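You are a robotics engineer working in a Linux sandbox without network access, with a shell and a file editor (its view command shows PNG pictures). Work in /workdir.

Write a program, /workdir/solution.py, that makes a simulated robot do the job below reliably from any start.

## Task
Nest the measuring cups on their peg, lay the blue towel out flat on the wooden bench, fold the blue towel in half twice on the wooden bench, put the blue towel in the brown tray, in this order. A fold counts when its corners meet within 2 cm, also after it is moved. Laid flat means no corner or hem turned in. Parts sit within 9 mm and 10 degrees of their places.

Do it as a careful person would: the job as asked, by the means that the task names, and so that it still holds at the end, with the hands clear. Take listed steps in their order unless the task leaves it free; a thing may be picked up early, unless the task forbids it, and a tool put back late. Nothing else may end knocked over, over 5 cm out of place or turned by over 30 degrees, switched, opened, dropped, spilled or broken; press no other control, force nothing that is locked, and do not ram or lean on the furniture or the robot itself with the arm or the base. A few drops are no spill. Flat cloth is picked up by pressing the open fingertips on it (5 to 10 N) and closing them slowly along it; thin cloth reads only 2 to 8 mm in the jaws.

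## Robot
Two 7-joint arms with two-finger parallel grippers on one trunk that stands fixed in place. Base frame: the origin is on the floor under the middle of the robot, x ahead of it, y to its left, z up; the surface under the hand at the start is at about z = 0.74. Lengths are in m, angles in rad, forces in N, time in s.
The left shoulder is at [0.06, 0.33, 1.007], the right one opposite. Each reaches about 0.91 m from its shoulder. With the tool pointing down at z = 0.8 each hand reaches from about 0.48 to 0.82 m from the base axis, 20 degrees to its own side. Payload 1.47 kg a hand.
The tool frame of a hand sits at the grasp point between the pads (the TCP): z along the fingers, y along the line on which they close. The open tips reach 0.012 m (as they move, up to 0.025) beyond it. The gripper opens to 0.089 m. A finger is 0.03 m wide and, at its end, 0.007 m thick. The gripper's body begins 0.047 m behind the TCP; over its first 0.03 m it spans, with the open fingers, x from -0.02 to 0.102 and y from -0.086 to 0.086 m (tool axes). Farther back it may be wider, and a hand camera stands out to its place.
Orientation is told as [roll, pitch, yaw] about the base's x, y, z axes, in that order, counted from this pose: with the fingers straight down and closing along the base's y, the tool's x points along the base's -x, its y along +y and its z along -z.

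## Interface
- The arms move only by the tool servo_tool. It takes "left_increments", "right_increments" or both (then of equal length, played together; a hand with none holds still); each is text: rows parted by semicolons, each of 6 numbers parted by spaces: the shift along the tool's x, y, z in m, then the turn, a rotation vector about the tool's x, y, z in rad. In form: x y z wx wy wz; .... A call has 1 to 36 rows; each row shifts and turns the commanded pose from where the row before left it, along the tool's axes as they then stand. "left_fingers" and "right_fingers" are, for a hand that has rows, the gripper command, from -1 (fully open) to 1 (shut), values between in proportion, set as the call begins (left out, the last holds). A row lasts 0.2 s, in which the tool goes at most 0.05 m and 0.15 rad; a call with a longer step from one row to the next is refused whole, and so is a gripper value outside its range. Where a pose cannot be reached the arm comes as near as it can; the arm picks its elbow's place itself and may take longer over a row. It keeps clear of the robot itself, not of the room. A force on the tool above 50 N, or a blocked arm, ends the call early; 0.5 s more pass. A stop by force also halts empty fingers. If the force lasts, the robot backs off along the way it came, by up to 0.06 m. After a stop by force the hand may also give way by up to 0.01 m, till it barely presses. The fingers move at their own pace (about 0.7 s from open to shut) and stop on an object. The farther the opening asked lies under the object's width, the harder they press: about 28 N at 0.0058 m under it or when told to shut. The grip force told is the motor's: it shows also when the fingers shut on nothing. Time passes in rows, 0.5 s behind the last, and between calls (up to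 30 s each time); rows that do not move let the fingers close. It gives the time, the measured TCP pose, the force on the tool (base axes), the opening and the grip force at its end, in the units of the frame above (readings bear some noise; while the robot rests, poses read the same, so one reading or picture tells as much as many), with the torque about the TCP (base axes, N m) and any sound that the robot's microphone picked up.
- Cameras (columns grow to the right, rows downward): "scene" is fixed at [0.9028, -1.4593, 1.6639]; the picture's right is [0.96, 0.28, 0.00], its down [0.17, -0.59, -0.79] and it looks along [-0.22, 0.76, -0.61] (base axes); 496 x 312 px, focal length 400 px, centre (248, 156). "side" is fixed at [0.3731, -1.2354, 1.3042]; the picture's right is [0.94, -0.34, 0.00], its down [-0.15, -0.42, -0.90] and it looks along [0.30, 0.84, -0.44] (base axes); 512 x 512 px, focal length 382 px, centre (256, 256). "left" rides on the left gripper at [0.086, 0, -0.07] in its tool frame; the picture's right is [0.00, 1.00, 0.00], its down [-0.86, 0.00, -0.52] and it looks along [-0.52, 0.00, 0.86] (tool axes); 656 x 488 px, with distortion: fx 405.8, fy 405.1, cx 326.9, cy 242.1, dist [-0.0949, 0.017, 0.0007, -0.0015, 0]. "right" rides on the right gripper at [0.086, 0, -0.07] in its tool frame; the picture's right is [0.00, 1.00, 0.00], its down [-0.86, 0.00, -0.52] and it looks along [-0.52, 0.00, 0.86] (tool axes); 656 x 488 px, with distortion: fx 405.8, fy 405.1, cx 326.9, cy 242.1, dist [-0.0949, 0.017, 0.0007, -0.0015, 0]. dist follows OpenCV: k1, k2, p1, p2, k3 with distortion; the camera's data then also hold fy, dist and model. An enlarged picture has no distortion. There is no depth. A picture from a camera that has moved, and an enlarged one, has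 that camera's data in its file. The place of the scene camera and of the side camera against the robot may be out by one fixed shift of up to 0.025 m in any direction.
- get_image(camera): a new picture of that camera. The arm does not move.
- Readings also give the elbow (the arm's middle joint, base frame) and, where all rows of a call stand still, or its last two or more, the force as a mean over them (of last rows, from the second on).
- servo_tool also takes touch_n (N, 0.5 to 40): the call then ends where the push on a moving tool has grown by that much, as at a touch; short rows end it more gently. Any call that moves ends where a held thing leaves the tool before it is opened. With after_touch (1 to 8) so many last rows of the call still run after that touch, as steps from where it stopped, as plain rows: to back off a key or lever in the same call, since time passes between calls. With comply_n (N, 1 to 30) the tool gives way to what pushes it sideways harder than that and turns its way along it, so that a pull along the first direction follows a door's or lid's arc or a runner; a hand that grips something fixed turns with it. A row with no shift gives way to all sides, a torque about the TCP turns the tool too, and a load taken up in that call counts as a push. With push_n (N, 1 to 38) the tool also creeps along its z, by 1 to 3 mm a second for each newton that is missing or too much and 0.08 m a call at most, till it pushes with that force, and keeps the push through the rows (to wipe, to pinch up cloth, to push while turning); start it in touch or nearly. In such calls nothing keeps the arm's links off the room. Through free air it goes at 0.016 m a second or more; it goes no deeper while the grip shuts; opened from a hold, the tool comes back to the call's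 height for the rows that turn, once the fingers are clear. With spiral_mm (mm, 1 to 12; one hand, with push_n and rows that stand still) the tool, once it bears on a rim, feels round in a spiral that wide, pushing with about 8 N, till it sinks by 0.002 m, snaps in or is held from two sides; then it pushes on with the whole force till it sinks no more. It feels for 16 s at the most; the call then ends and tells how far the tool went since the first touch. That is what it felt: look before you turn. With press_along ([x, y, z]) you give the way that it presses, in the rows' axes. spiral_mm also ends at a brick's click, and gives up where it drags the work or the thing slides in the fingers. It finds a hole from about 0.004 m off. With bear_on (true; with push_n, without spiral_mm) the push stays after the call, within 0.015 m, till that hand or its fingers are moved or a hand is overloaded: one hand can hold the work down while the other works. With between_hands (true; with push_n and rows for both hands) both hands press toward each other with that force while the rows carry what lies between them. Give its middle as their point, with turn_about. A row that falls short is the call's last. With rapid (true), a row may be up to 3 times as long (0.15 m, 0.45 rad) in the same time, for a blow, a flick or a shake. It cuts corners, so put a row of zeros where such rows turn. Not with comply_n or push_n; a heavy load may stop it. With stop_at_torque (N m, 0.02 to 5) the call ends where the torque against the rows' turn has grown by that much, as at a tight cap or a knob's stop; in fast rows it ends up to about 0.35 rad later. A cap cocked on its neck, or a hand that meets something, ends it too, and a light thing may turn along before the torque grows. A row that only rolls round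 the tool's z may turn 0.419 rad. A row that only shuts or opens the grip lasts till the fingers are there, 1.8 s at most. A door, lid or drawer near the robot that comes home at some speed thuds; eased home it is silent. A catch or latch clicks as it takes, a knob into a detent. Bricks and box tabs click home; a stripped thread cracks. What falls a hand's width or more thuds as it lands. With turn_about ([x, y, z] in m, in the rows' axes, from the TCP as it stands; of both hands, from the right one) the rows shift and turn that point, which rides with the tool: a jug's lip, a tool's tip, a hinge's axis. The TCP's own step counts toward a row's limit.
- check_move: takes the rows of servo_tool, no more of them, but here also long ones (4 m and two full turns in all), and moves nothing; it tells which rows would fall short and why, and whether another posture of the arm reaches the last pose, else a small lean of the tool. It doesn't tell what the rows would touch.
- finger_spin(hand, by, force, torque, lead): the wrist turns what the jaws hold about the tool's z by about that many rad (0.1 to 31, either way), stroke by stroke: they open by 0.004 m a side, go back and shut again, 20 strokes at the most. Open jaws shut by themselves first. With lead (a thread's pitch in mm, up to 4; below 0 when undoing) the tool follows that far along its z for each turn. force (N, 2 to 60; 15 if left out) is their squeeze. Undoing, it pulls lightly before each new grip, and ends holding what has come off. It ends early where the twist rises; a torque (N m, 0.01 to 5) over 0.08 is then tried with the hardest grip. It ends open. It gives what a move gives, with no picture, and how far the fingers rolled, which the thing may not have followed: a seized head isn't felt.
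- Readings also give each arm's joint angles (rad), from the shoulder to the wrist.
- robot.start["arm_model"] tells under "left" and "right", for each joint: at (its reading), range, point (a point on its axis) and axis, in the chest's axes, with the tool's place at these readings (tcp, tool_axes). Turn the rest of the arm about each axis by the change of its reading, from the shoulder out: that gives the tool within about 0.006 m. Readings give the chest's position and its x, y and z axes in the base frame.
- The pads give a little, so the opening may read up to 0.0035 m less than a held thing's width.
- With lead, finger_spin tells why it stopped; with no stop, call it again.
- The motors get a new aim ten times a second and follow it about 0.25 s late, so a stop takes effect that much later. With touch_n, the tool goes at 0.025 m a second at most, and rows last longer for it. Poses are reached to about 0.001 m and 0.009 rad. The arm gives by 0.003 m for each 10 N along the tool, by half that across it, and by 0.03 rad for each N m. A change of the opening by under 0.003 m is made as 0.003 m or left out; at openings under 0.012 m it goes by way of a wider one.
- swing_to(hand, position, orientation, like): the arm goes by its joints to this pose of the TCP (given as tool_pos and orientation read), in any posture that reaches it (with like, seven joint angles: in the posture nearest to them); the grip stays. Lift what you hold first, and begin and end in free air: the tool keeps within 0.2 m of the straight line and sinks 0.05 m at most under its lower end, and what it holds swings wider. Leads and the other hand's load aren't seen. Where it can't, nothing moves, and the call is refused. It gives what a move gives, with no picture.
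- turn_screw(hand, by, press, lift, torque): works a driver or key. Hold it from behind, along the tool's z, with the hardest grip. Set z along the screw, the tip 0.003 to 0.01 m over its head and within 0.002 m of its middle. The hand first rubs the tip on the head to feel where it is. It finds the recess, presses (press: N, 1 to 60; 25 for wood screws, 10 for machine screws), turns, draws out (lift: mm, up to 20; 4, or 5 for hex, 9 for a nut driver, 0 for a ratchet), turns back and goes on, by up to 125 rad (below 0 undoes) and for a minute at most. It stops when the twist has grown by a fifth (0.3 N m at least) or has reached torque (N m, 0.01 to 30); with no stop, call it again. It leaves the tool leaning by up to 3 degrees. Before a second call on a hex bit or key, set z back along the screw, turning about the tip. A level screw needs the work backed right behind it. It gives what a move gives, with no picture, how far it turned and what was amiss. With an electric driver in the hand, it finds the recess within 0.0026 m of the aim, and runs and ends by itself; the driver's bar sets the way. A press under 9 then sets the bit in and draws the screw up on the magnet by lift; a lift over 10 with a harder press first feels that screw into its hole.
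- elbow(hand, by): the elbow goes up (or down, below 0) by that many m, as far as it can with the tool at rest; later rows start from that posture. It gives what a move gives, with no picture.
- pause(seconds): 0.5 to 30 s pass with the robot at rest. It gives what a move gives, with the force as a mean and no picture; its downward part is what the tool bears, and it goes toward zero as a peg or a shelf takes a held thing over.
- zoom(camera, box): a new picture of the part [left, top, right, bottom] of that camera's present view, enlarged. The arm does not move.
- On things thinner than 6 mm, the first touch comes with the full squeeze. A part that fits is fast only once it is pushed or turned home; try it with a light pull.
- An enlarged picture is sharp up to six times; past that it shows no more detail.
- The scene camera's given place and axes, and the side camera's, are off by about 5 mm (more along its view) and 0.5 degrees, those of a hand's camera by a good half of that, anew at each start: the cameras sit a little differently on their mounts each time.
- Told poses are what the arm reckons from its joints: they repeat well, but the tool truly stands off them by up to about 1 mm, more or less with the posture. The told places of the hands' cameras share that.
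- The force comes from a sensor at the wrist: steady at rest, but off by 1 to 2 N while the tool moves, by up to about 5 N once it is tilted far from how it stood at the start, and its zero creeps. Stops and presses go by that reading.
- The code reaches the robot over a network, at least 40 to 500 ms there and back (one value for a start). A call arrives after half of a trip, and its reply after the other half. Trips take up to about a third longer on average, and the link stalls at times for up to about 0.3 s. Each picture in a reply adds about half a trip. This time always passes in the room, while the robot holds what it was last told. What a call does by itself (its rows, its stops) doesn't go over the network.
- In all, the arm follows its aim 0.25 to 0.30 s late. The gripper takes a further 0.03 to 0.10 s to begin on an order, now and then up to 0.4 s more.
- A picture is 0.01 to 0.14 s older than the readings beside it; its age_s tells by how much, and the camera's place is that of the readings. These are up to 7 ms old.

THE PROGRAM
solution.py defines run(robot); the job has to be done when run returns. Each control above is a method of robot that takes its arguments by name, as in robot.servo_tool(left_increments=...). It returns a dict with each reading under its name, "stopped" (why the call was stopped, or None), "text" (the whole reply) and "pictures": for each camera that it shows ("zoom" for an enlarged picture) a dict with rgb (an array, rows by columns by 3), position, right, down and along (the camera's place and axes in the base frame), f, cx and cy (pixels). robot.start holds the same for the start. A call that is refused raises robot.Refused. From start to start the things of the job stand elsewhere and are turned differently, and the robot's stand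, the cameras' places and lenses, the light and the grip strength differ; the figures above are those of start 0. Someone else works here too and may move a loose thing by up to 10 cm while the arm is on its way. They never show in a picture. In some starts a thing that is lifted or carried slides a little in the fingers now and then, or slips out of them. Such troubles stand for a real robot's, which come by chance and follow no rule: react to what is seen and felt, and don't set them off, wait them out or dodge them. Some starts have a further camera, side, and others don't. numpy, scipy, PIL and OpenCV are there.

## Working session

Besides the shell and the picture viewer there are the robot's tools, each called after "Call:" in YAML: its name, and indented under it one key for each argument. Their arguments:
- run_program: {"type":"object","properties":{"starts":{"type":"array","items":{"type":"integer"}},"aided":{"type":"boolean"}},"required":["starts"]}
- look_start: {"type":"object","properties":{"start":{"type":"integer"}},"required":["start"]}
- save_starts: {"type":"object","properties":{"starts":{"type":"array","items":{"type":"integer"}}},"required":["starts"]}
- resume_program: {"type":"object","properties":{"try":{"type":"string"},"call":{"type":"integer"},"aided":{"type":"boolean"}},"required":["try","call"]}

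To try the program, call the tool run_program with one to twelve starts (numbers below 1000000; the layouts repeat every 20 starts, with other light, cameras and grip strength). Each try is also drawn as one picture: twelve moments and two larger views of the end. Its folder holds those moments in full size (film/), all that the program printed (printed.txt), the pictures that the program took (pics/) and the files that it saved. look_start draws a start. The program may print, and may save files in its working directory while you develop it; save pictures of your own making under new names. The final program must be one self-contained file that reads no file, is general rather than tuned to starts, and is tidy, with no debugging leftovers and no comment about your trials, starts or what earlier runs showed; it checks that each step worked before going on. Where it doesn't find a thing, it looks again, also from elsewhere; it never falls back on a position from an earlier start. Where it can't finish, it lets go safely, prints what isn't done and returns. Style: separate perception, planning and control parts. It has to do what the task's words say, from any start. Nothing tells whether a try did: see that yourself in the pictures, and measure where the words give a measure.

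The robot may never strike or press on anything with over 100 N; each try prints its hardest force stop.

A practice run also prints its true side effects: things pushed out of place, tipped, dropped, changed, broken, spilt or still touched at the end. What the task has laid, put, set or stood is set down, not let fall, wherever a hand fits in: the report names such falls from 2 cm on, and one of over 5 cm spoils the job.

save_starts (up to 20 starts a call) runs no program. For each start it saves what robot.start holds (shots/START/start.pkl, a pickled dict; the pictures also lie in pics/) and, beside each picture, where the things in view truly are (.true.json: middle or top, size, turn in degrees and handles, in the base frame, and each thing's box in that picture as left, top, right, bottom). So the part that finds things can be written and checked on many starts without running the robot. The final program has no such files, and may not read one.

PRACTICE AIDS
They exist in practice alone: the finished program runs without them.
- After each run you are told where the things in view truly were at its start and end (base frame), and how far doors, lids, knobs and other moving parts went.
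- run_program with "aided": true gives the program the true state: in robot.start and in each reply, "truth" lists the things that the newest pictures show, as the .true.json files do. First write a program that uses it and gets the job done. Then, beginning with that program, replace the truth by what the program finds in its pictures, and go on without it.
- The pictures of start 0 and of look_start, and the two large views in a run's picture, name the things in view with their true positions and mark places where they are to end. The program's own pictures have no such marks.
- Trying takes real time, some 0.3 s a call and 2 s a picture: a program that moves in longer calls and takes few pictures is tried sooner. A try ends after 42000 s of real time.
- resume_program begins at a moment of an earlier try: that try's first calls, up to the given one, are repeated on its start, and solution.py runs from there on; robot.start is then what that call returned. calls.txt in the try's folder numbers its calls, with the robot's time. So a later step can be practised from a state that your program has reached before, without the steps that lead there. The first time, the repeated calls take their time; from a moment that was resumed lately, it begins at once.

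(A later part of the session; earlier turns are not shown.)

```bash
cd /workdir && cat src/60_cupjob.py src/90_run.py
```

```text
# ----------------------------------------------------------------------------
# Control: the cups
# ----------------------------------------------------------------------------
class CupJob:
    """Finds the cups and sets them one by one into the biggest, their holes over its peg."""

    HAND = "left"
    SEARCH = [(0.7, 0.25), (0.5, 0.1), (0.42, 0.3), (0.55, 0.45)]

    def __init__(self, arms, eyes, views):
        self.arms, self.eyes, self.model = arms, eyes, arms.model[self.HAND]
        found = [cup for cup in (find_cup(name, views) for name in CUP_RADIUS) if cup]
        if found:
            refine_mount(eyes.mounts[self.HAND], views, found)
        self.cups = {name: find_cup(name, views) for name in CUP_RADIUS}
        self.board = find_board(views)
        self.nested = {}  # the poses of the cups in the nest, in the frame of the biggest
        self.held, self.hold, self.first_hold, self.held_parts = None, None, None, []

    def run(self):
        """True once all the cups are nested."""
        done = all(any(self.nest(name) for _ in range(6)) for name in INNER_CUPS)
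        self.rise()
        return done

    def nest(self, name):
        if not ((self.cups[PEG_CUP] or self.locate(PEG_CUP)) and self.locate(name)):
            return False
        cup = self.cups[name]
        if np.linalg.norm((cup.pose.place - self.cups[PEG_CUP].pose.place)[:2]) < 0.02 and self.check(name):
            return True
        if cup.tilt > LYING:
            self.stand_up(name)
            return False
        hold = self.choose(name, handle_holds(name), self.seat(name))
        if hold is None:
            self.move_clear(name, [*rim_holds(name), *handle_holds(name), *body_holds(name)])
        if hold is None or not self.pick(name, hold):
            return False
        if self.insert(name):
            return self.check(name)
        self.set_down(name)
        return False

    def seat(self, name):
        return seat_of(name, self.cups[PEG_CUP], [Pose(), *self.nested.values()][-1])

    def others(self, name):
        return [cup for cup in self.cups.values() if cup and cup.name != name]

    # Looking

    def rise(self):
        low = CARRY_Z + 0.04 - self.arms.place(self.HAND)[2]
        if low > 0.002:
            self.arms.shift({self.HAND: low * UP}, speed=0.12)

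    def look_from(self, pose):
        self.rise()
        if self.hold:
            self.arms.travel({self.HAND: pose})
        else:
            self.arms.reach({self.HAND: pose}, {self.HAND: FULL_OPENING})
        view = self.eyes.look(self.HAND)
        view.hide([view.tool.apply(part) for part in self.held_parts if self.hold])
        return view

    def close_up(self, cup):
        middle, along = cup.pose.apply([0.025, 0, 0]), heading(cup.pose.axes[:, 0])
        around = min((wrap(along + half - self.model.azimuth(middle)) for half in (0, np.pi)), key=abs)
        return self.look_from(plan_view(self.model, middle, 0.25, around))

    def note(self, cup):
        """Keeps a cup's pose. The nest goes with the biggest cup, whose sightings are averaged while they agree."""
        old, self.cups[cup.name] = self.cups[cup.name], cup
        if cup.name == PEG_CUP:
            if old and old.pose.distance_to(cup.pose) < 0.002 and old.pose.angle_to(cup.pose) < 0.025:
                cup.pose = old.pose.toward(cup.pose, 0.5)
            self.cups.update({name: Cup(name, cup.pose * local) for name, local in self.nested.items()})

    def refit(self, name, view):
        """Fits a cup where it was last seen; False if the view does not show it there."""
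        if name == PEG_CUP:
            cup = fit_peg_cup(self.cups[name].pose, view, [self.cups[inner] for inner in self.nested])
        else:
            cup = fit_cup(name, self.cups[name].pose, [view])
        log('  refit', name, report(self.arms.robot, cup))
        if cup.share > SEEN:
            self.note(cup)
        return cup.share > SEEN

    def search(self, name):
        """Looks for a cup from higher up, first where it was last seen and then all about; the nest by its top cup."""
        top, local = [(name, Pose()), *(self.nested.items() if name == PEG_CUP else [])][-1]
        views = []
        for place in [cup.pose.place for cup in [self.cups[name]] if cup] + self.SEARCH:
            views.append(self.look_from(plan_view(self.model, at_height(place, BENCH_Z), 0.45, lean=0.37)))
            cup = find_cup(top, views[-2:])
            log('  search', top, cup and report(self.arms.robot, cup))
            if cup:
                self.note(Cup(name, cup.pose * local.inverse(), cup.share))
                return True
        return False

    def locate(self, name):
        """Sees a cup from close by; False if it is nowhere to be found."""
        for _ in range(3):
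            if self.cups[name] and self.refit(name, self.close_up(self.cups[name])):
                return True
            if not self.search(name):
                break
        return False

    def see_held(self, name):
        """Finds how the cup now lies in the fingers; gives the view with that cup hidden, or None if it is lost."""
        if not self.holds():
            return None
        view = self.eyes.look(self.HAND)
        tool = view.tool
        cup = max((fit_held_cup(name, tool * hold.tool.inverse(), view) for hold in (self.first_hold, self.hold)),
                  key=lambda fit: min(fit.share, 0.7))
        log('  held', name, 'change', (cup.pose.inverse() * tool).offset_from(self.hold.tool) * 1000, report(self.arms.robot, cup))
        if cup.share > SEEN:
            self.hold = Hold(cup.pose.inverse() * tool, self.hold.width)
        self.held_parts = [self.hold.tool.inverse().apply(part) for part in cup_parts(name)]
        view.hide(cup.parts())
        self.cups[name] = Cup(name, Pose(at_height(cup.pose.place, BENCH_Z + CUP_HEIGHT + 0.006), cup.pose.axes))
        return view

    def check(self, name):
        """Looks whether a cup sits in its place in the nest."""
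        view = self.close_up(self.cups[PEG_CUP])
        cup = fit_cup(name, self.seat(name), [view], (5, 3), NEAR, nested=True)
        peg_cup = fit_peg_cup(self.cups[PEG_CUP].pose, view, [cup] + [self.cups[inner] for inner in self.nested])
        log('  check', report(self.arms.robot, peg_cup), '\n       ', report(self.arms.robot, cup), '\n        local', (peg_cup.pose.inverse() * cup.pose).offset_from(Pose()) * 1000, is_seated(cup, peg_cup), peg_shows(view, peg_cup))
        if peg_cup.share < SEEN:
            self.locate(PEG_CUP)
        if peg_cup.share < SEEN or not (is_seated(cup, peg_cup) and peg_shows(view, peg_cup)):
            return False
        self.nested[name] = peg_cup.pose.inverse() * cup.pose
        self.note(peg_cup)
        return True

    # Handling

    def holds(self):
        if self.hold and abs(self.arms.opening(self.HAND) - self.hold.width) > min(0.005, 0.8 * self.hold.width):
            self.let_go()
        return self.hold is not None

    def let_go(self, by=0.012):
        self.arms.grip({self.HAND: self.hold.width + by})
        self.hold = None

    def stand_up(self, name):
        """Takes a cup that lies on its side across its body and sets it down upright."""
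        middle = self.cups[name].pose.apply([0.02, 0, -CUP_HEIGHT / 2])
        views = [self.look_from(plan_view(self.model, middle, 0.28, around)) for around in (-1.6, 0.0, 1.6)]
        self.cups[name] = fit_cup(name, self.cups[name].pose, views, (16, 12, 8, 5, 3))
        log('  lying', report(self.arms.robot, self.cups[name]))
        self.move_clear(name, body_holds(name))

    def move_clear(self, name, holds):
        """Takes a cup by the best of these holds and stands it where its handle is free."""
        hold = self.choose(name, holds)
        if hold and self.pick(name, hold):
            self.set_down(name)

    def choose(self, name, holds, goal=None):
        hold = plan_hold(self.model, self.cups[name], holds, self.others(name), self.board, goal)
        log('  hold', hold and (hold.tool.place, hold.tool.axes[:, 0], hold.tool.axes[:, 2], self.model.posture(self.cups[name].pose * hold.tool)))
        return hold

    def pick(self, name, hold):
        """Takes a cup and lifts it; True if it is in the hand."""
        before = self.cups[name].pose * hold.tool * APPROACH
        if not self.arms.reach({self.HAND: Pose(at_height(before.place, max(before.place[2], CARRY_Z + 0.03)), before.axes)}, {self.HAND: hold.opening}):
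            return False
        self.arms.move(self.HAND, before)
        cup = self.cups[name]
        if cup.tilt < LYING:
            cup = fit_cup(name, cup.pose, [self.eyes.look(self.HAND)], (16, 10, 6, 3), NEAR)
        log('  pregrasp', name, report(self.arms.robot, cup))
        if cup.share < SEEN or cup.pose.distance_to(self.cups[name].pose) > 0.008:
            return False
        tool = cup.pose * hold.tool
        self.arms.follow({self.HAND: [tool * Pose([0, 0, -0.03]), tool]}, speed=0.05, touch_n=4)
        if self.arms.pose(self.HAND).distance_to(tool) > 0.005:
            self.arms.move(self.HAND, before)
            return False
        self.arms.grip({self.HAND: hold.width - 0.008})
        self.held, self.hold, self.first_hold = name, hold, hold
        if self.holds():
            self.arms.follow({self.HAND: plan_lift(cup, hold, self.others(name), self.board)}, speed=0.08)
        return self.holds()

    def insert(self, name):
        """Carries the cup in the hand to the nest and lets it go just over its seat."""
        def tool_at(height):
            return self.seat(name) * Pose(height * UP) * self.hold.tool

        clear = CUP_HEIGHT + 0.004
        for _ in range(4):
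            view = self.see_held(name)
            if view is None:
                return False
            aim = plan_aim(self.model, view, tool_at(clear), self.cups[PEG_CUP])
            self.arms.travel({self.HAND: aim}, speed=0.2)
            view = self.see_held(name)
            if view is None:
                return False
            if not self.refit(PEG_CUP, view):
                self.search(PEG_CUP)
                continue
            self.arms.follow({self.HAND: [tool_at(clear + 0.025), tool_at(clear)]}, speed=0.12)
            if self.see_held(name) is None:
                return False
            down = tool_at(release_height(self.hold))
            if self.arms.follow({self.HAND: [tool_at(clear), tool_at(0.025)]}, speed=0.03, touch_n=2.5):
                self.arms.move(self.HAND, down, speed=0.03, touch_n=2.5)
            if self.holds() and self.arms.pose(self.HAND).distance_to(down) > 0.005:
                self.arms.shift({self.HAND: 0.06 * UP}, speed=0.08)
                continue
            if self.hold:
                self.let_go()
            self.cups[name] = Cup(name, self.seat(name))
            return True
        return False

    def set_down(self, name):
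        """Stands the cup in the hand, if there is one, on a free part of the board."""
        if self.see_held(name) is None:
            return
        pose = self.board and plan_set_down(self.model, name, self.hold, self.others(name), self.board)
        tool = pose * self.hold.tool if pose else self.arms.pose(self.HAND).moved(-0.1 * UP)
        self.arms.shift({self.HAND: 0.04 * UP})
        self.arms.travel({self.HAND: tool.moved(0.11 * UP)}, speed=0.2)
        self.arms.follow({self.HAND: [tool.moved(0.02 * UP), tool.moved(-0.002 * UP)]}, touch_n=2)
        if self.holds():
            self.cups[name] = Cup(name, self.arms.pose(self.HAND) * self.hold.tool.inverse())
            self.let_go(SLACK_OPENING)
            self.arms.move(self.HAND, self.arms.pose(self.HAND) * Pose([0, 0, -0.06]), speed=0.08)


# ----------------------------------------------------------------------------
# The job
# ----------------------------------------------------------------------------
def survey(arms, eyes):
    """Each hand looks over its half of the bench from three sides, which also calibrates its camera."""
    shots = {hand: [eyes.shoot(hand)] for hand in HANDS}
    for around, lean in ((-1.6, 0.0), (0.0, 0.37), (1.6, 0.0)):
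        arms.travel({hand: plan_view(arms.model[hand], np.array([0.53, 0.32 * SIDE[hand], BENCH_Z + 0.03]), 0.5,
                                     around * SIDE[hand], lean) for hand in HANDS})
        for hand in HANDS:
            shots[hand].append(eyes.shoot(hand))
    return {hand: eyes.calibrate(hand, shots[hand])[1:] for hand in HANDS}


class Job:
    """The whole job, each step only after the one before has worked."""

    STEPS = ("nest the measuring cups", "lay the towel flat", "fold the towel in half", "fold it in half again",
             "put the towel in the tray")
    BOARD_SEARCH = [(0.45, 0.3), (0.65, 0.3), (0.45, 0.5)]

    def __init__(self, robot):
        self.arms = Arms(robot)
        self.eyes = Eyes(self.arms)
        self.cups, self.towel = None, None

    def run(self):
        views = survey(self.arms, self.eyes)
        self.cups = CupJob(self.arms, self.eyes, views["left"])
        edge, tray = find_bench_edge(views["left"] + views["right"]), find_tray(views["right"])
        self.arms.reach({"right": rest_pose("right")})
        if SKIP_CUPS(self): self.cups.run = lambda: True  # DBG
        if not self.cups.run():
            return
        log('CUPS True')  # DBG
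        board = self.cups.board or self.eyes.seek("left", find_board, self.BOARD_SEARCH)
        tray = self.eyes.seek("right", find_tray, ([tray.middle] if tray else []) + TowelJob.TRAY_SEARCH)
        if board and tray:
            log('TRAY', tray.middle, round(tray.angle, 3), tray_truth(self.arms.robot))  # DBG
            scene = Scene(edge, tray, board, [cup for cup in self.cups.cups.values() if cup])
            log('SCENE edge %.3f lane %.3f' % (edge, scene.lane), scene.bed.middle, scene.bed.angle)  # DBG
            self.towel = TowelJob(ClothHands(self.arms, self.eyes, scene))
            self.towel.run()

    def withdraw(self):
        """Sets down what is still held and takes the hands clear."""
        if self.cups and self.cups.hold:
            self.cups.set_down(self.cups.held)
        if self.towel:
            self.towel.hands.set_down()
        self.arms.lift(HANDS)
        self.arms.reach({hand: rest_pose(hand) for hand in HANDS})

    def undone(self):
        nested = self.cups is not None and len(self.cups.nested) == len(INNER_CUPS)
        return self.STEPS[nested + (self.towel.done if self.towel else 0):]


def run(robot):
    robot = Spy(robot)  # DBG
    job = Job(robot)
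    for part in (job.run, job.withdraw):
        try:
            part()
        except Exception as trouble:
            print("Broke off:", repr(trouble))
            log('BROKE', __import__('traceback').format_exc())  # DBG
    print("Not done: " + ", ".join(job.undone()) + "." if job.undone() else "The job is done.")
    log('END', job.undone(), 't=%.0f' % robot.t)  # DBG
```

```bash
cd /workdir && cat src/35_bench.py src/40_plan.py src/42_plan_cups.py
```

```text
# ----------------------------------------------------------------------------
# Perception: the bench from above
# ----------------------------------------------------------------------------
BOARD_SIZE, TRAY_SIZE, TRAY_HEIGHT, TRAY_FLOOR = (0.36, 0.23), (0.29, 0.225), 0.035, 0.006


class Grid:
    """A level map of the bench: rows run along x and columns along y."""

    def __init__(self, step, low=(0.1, -0.8), high=(1.1, 0.75)):
        self.step, self.low = step, np.array(low)
        self.xy = np.dstack(np.meshgrid(*(np.arange(a, b, step) for a, b in zip(low, high)), indexing="ij"))

    def cells(self, xy):
        """Plane points as (column, row)."""
        return ((np.asarray(xy)[..., :2] - self.low) / self.step)[..., ::-1]

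    def points(self, cells):
        return np.asarray(cells, float)[..., ::-1] * self.step + self.low

    def likeness(self, views, z, *colours):
        """For each group of colours, the mean likeness of the cells at this height; then how many views show them."""
        points = np.dstack([self.xy, np.full(self.xy.shape[:2], z)])
        sums, count = np.zeros((len(colours),) + points.shape[:2], np.float32), np.zeros(points.shape[:2], np.float32)
        for view in views:
            pixels = view.project(points)
            shown = view.shows(pixels) & ((points - view.pose.place) @ view.pose.axes[:, 2] > 0.05)
            sums += [sample(view.likeness(*names), pixels) * shown for names in colours]
            count += shown
        return (*(sums / np.maximum(count, 1)), count)


class Rectangle:
    """A rectangle in the plane: its middle, the heading of its first side, and the lengths of both."""

    def __init__(self, middle, angle, size):
        self.middle, self.angle, self.size = np.array(middle[:2], float), float(angle), np.array(size, float)
        self.axes = np.array([direction(angle), normal(direction(angle))])

    def local(self, points):
        return (np.asarray(points)[..., :2] - self.middle) @ self.axes.T

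    def at(self, local):
        return self.middle + np.asarray(local) @ self.axes

    def corners(self):
        return self.at(np.array([[1, 1], [-1, 1], [-1, -1], [1, -1]]) * self.size / 2)

    def border(self):
        return np.linspace(self.corners(), np.roll(self.corners(), 1, 0), 12, endpoint=False).reshape(-1, 2)

    def gap(self, points):
        """How far each point lies outside; below zero inside."""
        beyond = np.abs(self.local(points)) - self.size / 2
        return np.linalg.norm(np.maximum(beyond, 0), axis=-1) + np.minimum(beyond.max(-1), 0)


def best_rectangle(grid, worth, size, angles):
    """The rectangle of this size that holds the most worth, and its mean worth."""
    best, side = (None, -np.inf), int(np.hypot(*worth.shape))
    for angle in angles:
        frame = Rectangle(grid.xy.mean((0, 1)), angle, size)
        to_cells = np.c_[frame.axes.T[::-1], grid.cells(frame.at(np.full(2, -side / 2 * grid.step)))]
        turned = cv2.warpAffine(worth.astype(np.float32), to_cells, (side, side), flags=cv2.INTER_LINEAR | cv2.WARP_INVERSE_MAP)
        _, mean, _, cell = cv2.minMaxLoc(cv2.blur(turned, tuple(int(length / grid.step / 2) * 2 + 1 for length in size)))
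        if mean > best[1]:
            best = Rectangle(frame.at((np.array(cell) - side / 2) * grid.step), angle, size), mean
    return best


def find_rectangle(views, colours, z, size):
    """A flat thing of known colours and size on the bench, or None."""
    grid = Grid(0.005)
    own, wood, count = grid.likeness(views, z, colours, ("wood",))
    bare = cv2.morphologyEx((wood > 0.7).astype(np.uint8), cv2.MORPH_OPEN, np.ones((7, 7), np.uint8))
    bench = cv2.fillConvexPoly(bare.copy(), cv2.convexHull(cv2.findNonZero(bare)), 1) if bare.any() else bare
    worth = np.where(bench, own - 0.3 - 0.7 * wood, -0.5) * (count > 0)
    coarse, mean = best_rectangle(grid, worth, size, np.arange(-np.pi / 2, np.pi / 2, 0.1))
    if mean < 0.08:
        return None
    grid = Grid(0.002, coarse.middle - 0.24, coarse.middle + 0.24)
    own, count = grid.likeness(views, z, colours)
    near = np.abs(coarse.gap(grid.xy)) < 0.03
    return best_rectangle(grid, (own - 0.5) * (count > 0) * near + 0.5 * (coarse.gap(grid.xy) <= -0.03), size,
                          coarse.angle + np.arange(-0.08, 0.09, 0.01))[0]


def find_board(views):
    return find_rectangle(views, ("grey", "white"), BENCH_Z + BOARD_THICK, BOARD_SIZE)


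def find_tray(views):
    return find_rectangle(views, ("brown",), BENCH_Z + TRAY_HEIGHT, TRAY_SIZE)


def find_bench_edge(views):
    """How far ahead of the robot the bench begins."""
    grid = Grid(0.003, (0.12, -0.6), (0.42, 0.4))
    wood, count = grid.likeness(views, BENCH_Z, ("wood",))
    share = (wood > 0.6).sum(1) / np.maximum((count > 0).sum(1), 1)
    step = [share[row:row + 6].min() - share[row - 6:row].mean() for row in range(6, len(share) - 6)]
    return float(grid.xy[6 + np.argmax(step), 0, 0])


# ----------------------------------------------------------------------------
# Planning: reach
# ----------------------------------------------------------------------------
class Kinematics:
    """Forward and inverse kinematics of one arm, from the model that the robot tells."""

    def __init__(self, start, hand):
        model = start["arm_model"][hand]
        chest = np.array(start["chest position"])
        self.side = SIDE[hand]
        self.zero = np.array(model["at"])
        self.limits = np.array(model["range"])
        self.points = np.array(model["point"]) + chest
        self.axes = np.array([unit(a) for a in model["axis"]])
        self.tool = Pose(np.array(model["tcp"]) + chest, np.array(model["tool_axes"]).T)
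        self.shoulder = self.points[0]

    def forward(self, joints):
        """The tool's pose, and each joint's place and axis."""
        rot, shift, points, axes = np.eye(3), np.zeros(3), [], []
        for point, axis, angle in zip(self.points, self.axes, joints - self.zero):
            points.append(rot @ point + shift)
            axes.append(rot @ axis)
            step = turn(axis * angle)
            shift = shift + rot @ (point - step @ point)
            rot = rot @ step
        return Pose(shift, rot) * self.tool, np.array(points), np.array(axes)

    def balls(self, joints):
        """The middles of a chain of balls that stands for the arm, from the shoulder to the flange."""
        tool, points, _ = self.forward(joints)
        chain = [points[0], points[2], points[3], points[4], points[6] - 0.09 * tool.axes[:, 2], points[6]]
        return np.concatenate([np.linspace(a, b, int(np.linalg.norm(b - a) / 0.05) + 2)[1:]
                               for a, b in zip(chain[:-1], chain[1:])])

    def solve(self, pose, seed):
        joints = np.array(seed, float)
        for _ in range(30):
            tool, points, joint_axes = self.forward(joints)
            error = pose.offset_from(tool) * [1, 1, 1, 0.3, 0.3, 0.3]
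            if np.linalg.norm(error) < 5e-4:
                return joints
            jacobian = np.r_[np.cross(joint_axes, tool.place - points).T, 0.3 * joint_axes.T]
            step = jacobian.T @ np.linalg.solve(jacobian @ jacobian.T + 1e-4 * np.eye(6), error)
            joints = joints + step * min(1.0, 0.4 / np.abs(step).max())
            joints[:6] = np.clip(joints[:6], self.limits[:6, 0] + 0.05, self.limits[:6, 1] - 0.05)
        return None

    def azimuth(self, place):
        return heading(place[:2] - self.shoulder[:2])

    def posture(self, pose):
        """Joint angles with the elbow up and the last joint unwound, or None out of reach."""
        seed = np.array([-self.side * self.azimuth(pose.apply([0, 0, -0.25])), 0.2, 0.0, 1.8, 0.0, 1.2, 0.0])
        seed[6] = -self.side * heading(self.forward(seed)[0].axes.T @ pose.axes[:, 0])
        joints = self.solve(pose, seed)
        if joints is not None:
            joints[6] = wrap(joints[6])
        return joints

    def strain(self, pose, wrist=True):
        """How awkward a pose is for the elbow and the wrist: under 1 is well in reach, infinite is out of it."""
        joints = self.posture(pose)
        if joints is None:
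            return np.inf
        return max(wrist * abs(joints[6]) / 2.75, (1.5 - joints[3]) / 0.85, (joints[3] - 1.5) / 1.54)

    def is_twisted(self, joints):
        """Whether the arm has wound itself far from its natural posture."""
        return abs(joints[2]) > 1.2 and abs(joints[1]) > 0.25 or abs(joints[0]) > 2.2 or abs(joints[1]) > 1.45

    def route(self, joints, start, goal):
        """Poses along the straight way to a goal, turning the way that keeps the wrist off its stop."""
        def along(share):
            return Pose(start.place + share * (goal.place - start.place),
                        turn(share * swing) @ start.axes @ turn([0, 0, share * roll]))

        cross = np.cross(start.axes[:, 2], goal.axes[:, 2])
        swing = unit(cross) * np.arctan2(np.linalg.norm(cross), start.axes[:, 2] @ goal.axes[:, 2])
        roll = heading((turn(swing) @ start.axes).T @ goal.axes[:, 0])
        wrist = joints[6]
        for natural in filter(lambda found: found is not None, (self.posture(along(share)) for share in np.linspace(0, 1, 5))):
            wrist += wrap(natural[6] - wrist)
        roll -= self.side * (wrap(wrist) - wrist)
        return [along(share) for share in np.linspace(0, 1, 7)[1:]]


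def viewpoint(axes, target, distance):
    """The pose with these axes from which the hand's camera sees a target clear above the fingers."""
    return Pose(target - distance * axes @ CAMERA.axes @ unit([0, -0.17, 1]) - axes @ CAMERA.place, axes)


def plan_view(model, target, distance, around=0.0, lean=0.0):
    """A viewpoint with the camera turned so far around from the far side, leaning outward as reach demands."""
    azimuth = model.azimuth(target)
    for tried in np.arange(lean, 1.25, 0.1):
        pose = viewpoint(tool_axes(azimuth + np.pi + around, tried * direction(azimuth)), target, distance)
        if model.strain(pose) < 0.95:
            return pose
    return viewpoint(tool_axes(azimuth + np.pi, 0.4 * direction(azimuth)), target, distance)


def rest_pose(hand):
    return Pose([0.36, 0.40 * SIDE[hand], 1.08], tool_axes(np.pi))


def clearance(models, poses, arm_radius=0.05):
    """The gap between the two arms with their hands at these poses."""
    def balls(hand):
        joints = models[hand].posture(poses[hand])
        arm = models[hand].balls(joints) if joints is not None else np.zeros((0, 3))
        return np.r_[np.c_[arm, np.full(len(arm), arm_radius)], np.c_[poses[hand].apply(HAND_BALLS[:, :3]), HAND_BALLS[:, 3]]]

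    left, right = balls("left")[:, None], balls("right")[None]
    return (np.linalg.norm((left - right)[..., :3], axis=-1) - left[..., 3] - right[..., 3]).min()


def plan_turns(models, joints, now, goals):
    """Steps that take the hands to their goals together, in turn or by way of their rest; None if they would meet."""
    def least_gap(steps):
        poses, gaps = dict(now), [0.04]
        for step in steps:
            for stage in zip(*(models[hand].route(joints[hand], poses[hand], goal) for hand, goal in step.items())):
                poses.update(zip(step, stage))
                gaps.append(clearance(models, poses))
        return min(gaps)

    in_turn = [{hand: goal} for hand, goal in goals.items()]
    best = (-np.inf, None)
    for steps in ([goals], in_turn, in_turn[::-1], [{hand: rest_pose(hand) for hand in goals}, goals]):
        gap = least_gap(steps)
        if gap > best[0] + 0.005:
            best = gap, steps
        if gap > 0.03:
            break
    return best[1] if best[0] > min(0.005, clearance(models, now) - 0.003, clearance(models, {**now, **goals}) - 0.015) else None


# ----------------------------------------------------------------------------
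# Planning: cups
# ----------------------------------------------------------------------------
NEST_STEP = 0.005
CARRY_Z = BENCH_Z + BOARD_THICK + CUP_HEIGHT + PEG_HEIGHT + 0.01
SLACK_OPENING = 0.022
APPROACH = Pose([0, 0, -0.05])
LYING = 0.9  # the tilt from which a cup has to be stood up first


def box_gap(points, low, high):
    beyond = np.maximum(np.subtract(low, points), np.subtract(points, high))
    return np.linalg.norm(np.maximum(beyond, 0), axis=-1) + np.minimum(beyond.max(-1), 0)


def cup_gap(cup, points, handle=True):
    """How far each point lies from a cup, its body taken as solid."""
    local = cup.pose.inverse().apply(points)
    radial = np.c_[np.hypot(local[:, 0], local[:, 1]), local[:, 2]]
    gaps = box_gap(radial, (-1, -CUP_HEIGHT), (CUP_RADIUS[cup.name], 0))
    for part in cup_parts(cup.name)[1:] if handle else []:
        gaps = np.minimum(gaps, box_gap(local, part.min(0), part.max(0)))
    return gaps


def room_at(points, cups, board):
    """The least gap between these points and the bench, the board and the cups."""
    gaps = [points[:, 2] - BENCH_Z] + [cup_gap(cup, points) for cup in cups]
    if board is not None:
        gaps.append(np.maximum(board.gap(points), points[:, 2] - BENCH_Z - BOARD_THICK))
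    return min(gap.min() for gap in gaps)


def filled(parts):
    """Points all over and through these convex bodies."""
    shares = np.linspace(0, 1, 6)[:, None, None, None]
    return np.unique(np.concatenate([(shares * part[:, None] + (1 - shares) * part[None]).reshape(-1, 3)
                                     for part in parts]).round(4), axis=0)


@lru_cache(maxsize=None)
def hand_points(opening):
    return filled(hand_parts(opening))


class Hold:
    """A way to hold a cup: the tool's pose in the cup's frame, and the width between the pads."""

    def __init__(self, tool, width):
        self.tool, self.width = tool, width
        self.opening = min(width + SLACK_OPENING, FULL_OPENING)


def handle_holds(name):
    """Holds on the edges of a cup's handle, each with its drawback."""
    for along in np.linspace(CUP_RADIUS[name] + 0.021, 0.082, 4):
        for yaw in (0.0, np.pi):
            for pitch in (0.0, 0.2, -0.2, 0.4, -0.4, 0.6, -0.6):
                for depth in (0.009, 0.0065):
                    axes = tool_axes(yaw, (pitch, 0.0))
                    tips = np.array([along, 0.0, 0.008 * abs(pitch) - depth])
                    yield (Hold(Pose(tips - tip_reach(0.02) * axes[:, 2], axes), 2 * HANDLE_HALF),
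                           1.5 * abs(pitch) + 200 * (0.009 - depth) + 4 * abs(along - 0.068) + 0.15 * (yaw > 0))


def rim_holds(name):
    """Holds on a cup's wall, with one finger inside, each with its drawback."""
    radius = CUP_RADIUS[name]
    width = 0.002 + 0.012 ** 2 / (2 * radius)
    for around in np.radians(np.arange(60, 301, 20)):
        for half in (0.0, np.pi):
            axes = tool_axes(around + np.pi / 2 + half)
            tips = at_height((radius - width / 2) * direction(around), -0.016)
            yield Hold(Pose(tips - tip_reach(width) * axes[:, 2], axes), width), 0.0


def body_holds(name):
    """Holds across a cup's body that slant in past its mouth, each with its drawback."""
    width = 2 * CUP_RADIUS[name]
    for around in np.radians(np.arange(0, 360, 10)):
        for slant in (0.6, 0.8, 1.0, -0.6, -0.8, -1.0):
            for depth, past in ((0.016, 0.010), (0.022, 0.010), (0.022, 0.005), (0.027, 0.005)):
                axes = turn([0, 0, around]) @ tool_axes(0.0, (slant, 0.0))
                tips = np.array([0.0, 0.0, -depth]) + past * axes[:, 2]
                yield Hold(Pose(tips - tip_reach(width) * axes[:, 2], axes), width), abs(abs(slant) - 0.75) + 60 * (0.01 - past)


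def plan_hold(model, cup, holds, others, board, goal=None):
    """The best of the holds that has room and is in reach, also with the cup at its goal; or None."""
    rated = []
    for hold, drawback in holds:
        points = (cup.pose * hold.tool).apply(hand_points(hold.opening))
        room = room_at(points, others, board)
        if hold.width > HANDLE_HALF:
            room = min(room, cup_gap(cup, points, hold.width > 0.03).min() + 0.002)
        if room > 0.0005:
            rated.append((drawback + 150 * max(0.006 - room, 0), hold))
    best, least = None, np.inf
    for drawback, hold in sorted(rated, key=lambda entry: entry[0]):
        if drawback >= least:
            break
        tools = [pose * hold.tool for pose in (cup.pose, goal or cup.pose)]
        strain = max(model.strain(tool) for tool in tools + [tools[0] * APPROACH, tools[0].moved(0.09 * UP)])
        cost = drawback + 0.2 * strain + 5 * max(strain - 1.03, 0)
        if cost < least:
            best, least = hold, cost
    return best


def plan_lift(cup, hold, others, board):
    """The tool's way up to carrying height; where there is room it leads in over the board at once."""
    points = np.concatenate(cup.parts() + [(cup.pose * hold.tool).apply(hand_points(hold.opening))])
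    rise, first = (CARRY_Z - points[:, 2].min()) * UP, 0.016 * UP
    inward = at_height(board.middle - cup.pose.place[:2], 0.0) if board else np.zeros(3)
    ways = [(first + share * inward, rise + share * inward) for share in (0.4, 0.3, 0.2, 0.1)]
    for low, high in ways:
        if all(room_at(points + first + share * (low - first), others, None) > 0.008 for share in (0.3, 0.6, 1.0)):
            return [(cup.pose * hold.tool).moved(by) for by in (first, low, high)]
    return [(cup.pose * hold.tool).moved(rise)]


def plan_set_down(model, name, hold, others, board):
    """A pose in which a held cup can be stood on a free part of the board, or None."""
    points = np.concatenate(cup_parts(name) + [hold.tool.apply(hand_points(hold.opening))])
    spans = board.size / 2 - CUP_RADIUS[name] - 0.01
    spots = board.at(box(np.linspace(-spans[0], spans[0], 7), np.linspace(-spans[1], spans[1], 4), (0,))[:, :2])
    best, least = None, 1.2
    for spot in spots:
        outward = model.azimuth(spot) - heading(hold.tool.axes[:, 2])
        for yaw in outward + np.arange(0, 6, np.pi / 3):
            pose = Pose(at_height(spot, BENCH_Z + BOARD_THICK + CUP_HEIGHT), turn([0, 0, yaw]))
            cramped = 20 * max(0.04 - min([1.0] + [cup_gap(cup, pose.apply(points)).min() for cup in others]), 0)
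            if cramped < min(0.7, least) and (cost := cramped + model.strain(pose * hold.tool)) < least:
                best, least = pose, cost
    return best


def seat_of(name, peg_cup, under):
    """Where a cup belongs: its hole round the peg and its body in the cup under it, given in the biggest's frame."""
    peg = np.array([HOLE_X, 0.0, 0.0])
    twist = Pose(peg, turn([0, 0, 0.4 * heading(peg - under.place)])) * Pose(-peg)
    return peg_cup.pose * Pose(UP * NEST_STEP * (INNER_CUPS.index(name) + 1)) * twist


def is_seated(cup, peg_cup):
    """Whether a cup lies level in the nest, as deep as it belongs and with the peg through its hole."""
    local = peg_cup.pose.inverse() * cup.pose
    hole, depth = local.apply([HOLE_X, 0, 0]), NEST_STEP * (INNER_CUPS.index(cup.name) + 1)
    return (cup.share > SEEN and np.hypot(hole[0] - HOLE_X, hole[1]) < 0.0045 and np.hypot(*local.place[:2]) < 0.008
            and abs(local.place[2] - depth) < 0.005 and abs(hole[2] - depth) < 0.005)


def plan_aim(model, view, over, peg_cup):
    """A pose near the one over the nest from which the camera sees the nest past the cup in the hand.

    The view is any in which that cup is hidden.
    """
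    body, peg = (peg_cup.pose.apply(part) for part in cup_parts(PEG_CUP, True))
    rated = []
    for offset in box(np.arange(-0.12, 0.13, 0.03), np.arange(-0.12, 0.13, 0.03), (0.04, 0.07)):
        pose = over.moved(offset)
        seen = [view.shows(view.project((view.tool * pose.inverse()).apply(part))).mean() for part in (body, peg)]
        rated.append((seen[0] + seen[1] ** 4 - 1.5 * np.linalg.norm(offset), pose))
    limit = max(1.0, model.strain(over))
    return next((pose for _, pose in sorted(rated, key=lambda entry: -entry[0]) if model.strain(pose) <= limit), over)


def release_height(hold):
    """How far over its seat a cup is let go, so that the fingertips stay above the handle under it."""
    lowest = min(hold.tool.apply(part)[:, 2].min() for part in finger_parts(hold.width))
    return max(-lowest - NEST_STEP, 0.0) + 0.0005
```

```bash
cd /workdir && cat src/50_control.py; cat mkt.sh mk.sh; cat dev/dbg.py
```

```text
# ----------------------------------------------------------------------------
# Control: arms and cameras
# ----------------------------------------------------------------------------
class Arms:
    """Moves the hands along paths given in the base frame.

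    Rows count from the commanded pose, which is not told; aim is its estimate from the rows sent and the poses read.
    """

    ROW_SHIFT, ROW_TURN, ROWS = 0.048, 0.145, 36

    def __init__(self, robot):
        self.robot = robot
        self.state = robot.start
        self.model = {hand: Kinematics(robot.start, hand) for hand in HANDS}
        self.aim = {hand: self.pose(hand) for hand in HANDS}

    def pose(self, hand):
        axes = Rotation.from_euler("xyz", self.state[hand + "_orientation"]).as_matrix() @ FINGERS_DOWN
        return Pose(self.state[hand + "_tool_pos"], axes)

    def place(self, hand):
        return np.array(self.state[hand + "_tool_pos"])

    def joints(self, hand):
        return np.array(self.state[hand + "_joint angles"])

    def force(self, hand):
        return np.array(self.state[hand + "_contact_force"])

    def opening(self, hand):
        return self.state[hand + "_opening"]

    def parts(self, hand):
        """The hand and its arm as convex bodies."""
        return ([self.pose(hand).apply(part) for part in hand_parts(self.opening(hand))]
                + [ball + ARM_RADIUS * BALL for ball in self.model[hand].balls(self.joints(hand))])

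    def is_at(self, hand, pose):
        return self.pose(hand).distance_to(pose) < 0.006 and self.pose(hand).angle_to(pose) < 0.035

    def _servo(self, rows, openings, options):
        arguments = dict(options)
        for hand, hand_rows in rows.items():
            arguments[hand + "_increments"] = "; ".join(" ".join(f"{v:.6f}" for v in row) for row in hand_rows)
            if hand in openings:
                arguments[hand + "_fingers"] = float(np.clip(1 - 2 * openings[hand] / FULL_OPENING, -1, 1))
        self.state = self.robot.servo_tool(**arguments)
        for hand, hand_rows in rows.items():
            for row in hand_rows:
                self.aim[hand] = self.aim[hand] * Pose(row[:3], turn(row[3:]))
            diverted = self.state["stopped"] or "push_n" in options or hand + " hand out of reach" in self.state["text"]
            on_course = not diverted and self.is_at(hand, self.aim[hand])
            self.aim[hand] = self.aim[hand].toward(self.pose(hand), 0.6 if on_course else 1.0)
        return not self.state["stopped"]

    def follow(self, paths, speed=0.24, openings=None, **options):
        """Runs the hands together through their lists of poses; False if the robot stopped early."""
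        poses = {hand: self.aim[hand] for hand in paths}
        rows = {hand: [] for hand in paths}
        row_shift, row_turn = min(0.2 * speed, self.ROW_SHIFT), min(0.03 + speed, self.ROW_TURN)
        for goals in zip(*paths.values()):
            legs = {hand: (goal.place - poses[hand].place, turn_vector(poses[hand].axes.T @ goal.axes))
                    for hand, goal in zip(paths, goals)}
            count = max(max(np.linalg.norm(shift) / row_shift, np.linalg.norm(twist) / row_turn)
                        for shift, twist in legs.values())
            count = max(1, int(np.ceil(count - 1e-6)))
            for (hand, (shift, twist)), goal in zip(legs.items(), goals):
                for k in range(count):
                    axes = poses[hand].axes @ turn(twist * k / count)
                    rows[hand].append(np.r_[axes.T @ shift, twist] / count)
                poses[hand] = goal
        total = len(next(iter(rows.values())))
        return all(self._servo({hand: r[first:first + self.ROWS] for hand, r in rows.items()}, openings or {}, options)
                   for first in range(0, total, self.ROWS))

    def move(self, hand, pose, opening=None, **options):
        """A straight move of one hand."""
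        return self.follow({hand: [pose]}, openings=None if opening is None else {hand: opening}, **options)

    def shift(self, shifts, **options):
        """Shifts each hand by its vector, keeping its axes."""
        return self.follow({hand: [self.aim[hand].moved(by)] for hand, by in shifts.items()}, **options)

    def lift(self, hands, height=0.9):
        """Takes these hands straight up till they are clear of all that stands on the bench."""
        lifts = {hand: (height - self.place(hand)[2]) * UP for hand in hands if self.place(hand)[2] < height - 0.01}
        if lifts:
            self.shift(lifts)

    def grip(self, openings, rows=1, **options):
        """Sets the fingers while the hands stand still."""
        return self._servo({hand: [np.zeros(6)] * rows for hand in openings}, openings, options)

    def pause(self, seconds):
        self.state = self.robot.pause(seconds=seconds)

    def travel(self, goals, openings=None, speed=0.24):
        """Takes the hands through free air to their poses; True if all arrive."""
        paths = {hand: self.model[hand].route(self.joints(hand), self.aim[hand], goal) for hand, goal in goals.items()}
        self.follow(paths, speed=speed, openings=openings)
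        return all(self.is_at(hand, goal) for hand, goal in goals.items())

    def untwist(self, hand):
        """Lifts an empty hand well clear and lets the arm swing back into its natural posture."""
        model = self.model[hand]
        azimuth = SIDE[hand] * max(SIDE[hand] * model.azimuth(self.place(hand)), 0.0)
        pose = Pose(at_height(model.shoulder[:2] + 0.45 * direction(azimuth), 1.05), tool_axes(azimuth + np.pi))
        self.lift([hand], 0.97)
        try:
            self.state = self.robot.swing_to(hand=hand, position=pose.place.tolist(), like=model.posture(pose).tolist(),
                                             orientation=[0.0, 0.0, float(wrap(azimuth + np.pi))])
        except self.robot.Refused:
            return
        self.aim[hand] = self.pose(hand)

    def reach(self, goals, openings=None):
        """Takes empty hands through free air to their poses, untwisting an arm where that is needed."""
        for again in (False, True):
            for hand, goal in goals.items():
                if not self.is_at(hand, goal) and (again or self.model[hand].is_twisted(self.joints(hand))):
                    self.untwist(hand)
            steps = plan_turns(self.model, {hand: self.joints(hand) for hand in HANDS}, self.aim, goals)
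            if steps is None:
                log('  NO WAY', {h: g.place for h, g in goals.items()})  # DBG
                break
            if all(self.travel(step, openings) for step in steps):
                return True
        return False


class Eyes:
    """Takes pictures with the hands' cameras and keeps what is known about each camera."""

    def __init__(self, arms):
        self.arms, self.mounts, self.wood = arms, {}, {}
        self.tool_in_camera = {hand: told_pose(arms.state["pictures"][hand]).inverse() * arms.pose(hand) for hand in HANDS}

    def shoot(self, hand):
        """A raw picture, with the hand's pose and the parts of the robot that may show in it."""
        picture = self.arms.robot.get_image(camera=hand)["pictures"][hand]
        tool = told_pose(picture) * self.tool_in_camera[hand]
        hiding = [tool.apply(part) for part in finger_parts(self.arms.opening(hand))] + self.arms.parts(OTHER[hand])
        ahead = [part for part in hiding if ((part - picture["position"]) @ picture["along"]).min() > 0.01]
        return picture, tool, ahead

    def calibrate(self, hand, shots):
        """Finds a camera's mount and colour cast from shots with open fingers; gives their views."""
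        self.mounts[hand] = Mount([shot[0] for shot in shots], [shot[1] for shot in shots])
        self.wood[hand] = np.median([View(picture, hiding=hiding).wood for picture, _, hiding in shots], 0)
        return [self.view(hand, shot) for shot in shots]

    def view(self, hand, shot):
        view = View(shot[0], self.mounts[hand].pose, self.wood[hand], shot[2])
        view.tool = shot[1]
        return view

    def look(self, hand):
        return self.view(hand, self.shoot(hand))

    def overview(self, bare):
        """A view from the fixed camera; bare is a rectangle of the bench on which nothing lies."""
        picture = self.arms.robot.get_image(camera="scene")["pictures"]["scene"]
        view = View(picture, hiding=self.arms.parts("left") + self.arms.parts("right"))
        view.take_as_wood(np.array([at_height(point, BENCH_Z) for point in bare.border()]))
        return view

    def seek(self, hand, find, places):
        """Looks from over one place after the other till find makes out its thing in the views; None if it never does."""
        views = []
        for place in places:
            self.arms.reach({hand: overhead(self.arms.model[hand], np.asarray(place))}, {hand: FULL_OPENING})
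            views.append(self.look(hand))
            thing = find(views)
            if thing:
                return thing
        return None
#!/bin/bash
cd /workdir; ./mk.sh src/00* src/20* src/3* src/4* src/50* src/60* src/7* src/90* dev/dbg.py dev/towelviz.py dev/towel_dbg.py "$@"
#!/bin/bash
cd /workdir; cat "$@" > solution.py; python3 -m py_compile solution.py && date
python3 /workdir/dev/dups.py

# ---- development only ----
import time, os, pickle, builtins
np.set_printoptions(precision=3, suppress=True, linewidth=250)
_log = open('log.txt', 'a')
def log(*a): builtins.print(*a, file=_log, flush=True)
def start_no():
    import re
    m = re.search(r'start(\d+)', os.getcwd()); return int(m.group(1)) if m else 0
class Spy:
    def __init__(s, robot):
        s._r = robot; s.start = robot.start; s.Refused = robot.Refused; s.n = 0; s.truth = robot.start.get('truth'); s.t = 0
    def __getattr__(s, name):
        f = getattr(s._r, name)
        def call(**kw):
            t = time.time(); s.n += 1
            try: r = f(**kw)
            except s.Refused as e:
                log('#%d %s REFUSED %s' % (s.n, name, str(e)[:200])); raise
            if r.get('truth'): s.truth = r['truth']
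            if 'time' in r:
                s.t = r['time']
                hs = [h for h in HANDS if h + '_increments' in kw or kw.get('hand') == h] or HANDS
                opts = {k: v for k, v in kw.items() if 'incr' not in k and k not in ('position', 'orientation', 'like', 'hand')}
                rows = [kw[k].count(';') + 1 for k in kw if 'incr' in k]
                log('#%d t=%.1f w=%.0f %s%s %s' % (s.n, r['time'], time.time() - t, name[:5], rows[:1], ' '.join('%s=%s' % (k[:8], round(v, 2) if isinstance(v, float) else v) for k, v in opts.items())),
                    ' | '.join('%s %s %s F%s op%.4f/%.0f q%s' % (h[0], np.array(r[h + '_tool_pos']), np.round(r[h + '_orientation'], 2), np.array(r[h + '_contact_force']), r[h + '_opening'], r[h + '_gripper_force'], np.round(r[h + '_joint angles'], 1)) for h in hs),
                    (r['stopped'] or '')[:110], r.get('sound', ''))
            else: log('#%d %s %s' % (s.n, name, kw.get('camera', '')))
            return r
        return call
    def thing(s, key):
        for t in s.truth or []:
            if key in t['name']: return t
    def towel(s, cam='scene'):
        s.get_image(camera=cam); t = s.thing('towel')
        if t: log('   TOWEL open', t.get('lies_open'), 'top', t.get('top_z'), t.get('own_corners'), {k: v for k, v in t.items() if k not in ('name', 'centre', 'corners', 'top_z', 'own_corners', 'lies_open', 'box')})
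        return t
def report(r, cup):
    t = r.thing(cup.name + ' measuring') if r.truth else None
    out = 'share %.2f at %s tilt %.1f yaw %.1f' % (cup.share, cup.pose.place * 1000, np.degrees(cup.tilt), np.degrees(heading(cup.pose.axes[:, 0])))
    if t:
        mid = cup.pose.apply([(HANDLE_END - CUP_RADIUS[cup.name]) / 2, 0, (-CUP_HEIGHT + PEG_HEIGHT * (cup.name == 'teal')) / 2])
        out += ' | err %s yaw %.1f truetilt %s' % (np.round((mid - t['centre']) * 1000, 1), np.degrees(wrap(heading(cup.pose.axes[:, 0]) - np.radians(t['yaw'] - 90))), t.get('tilt'))
    return out
```

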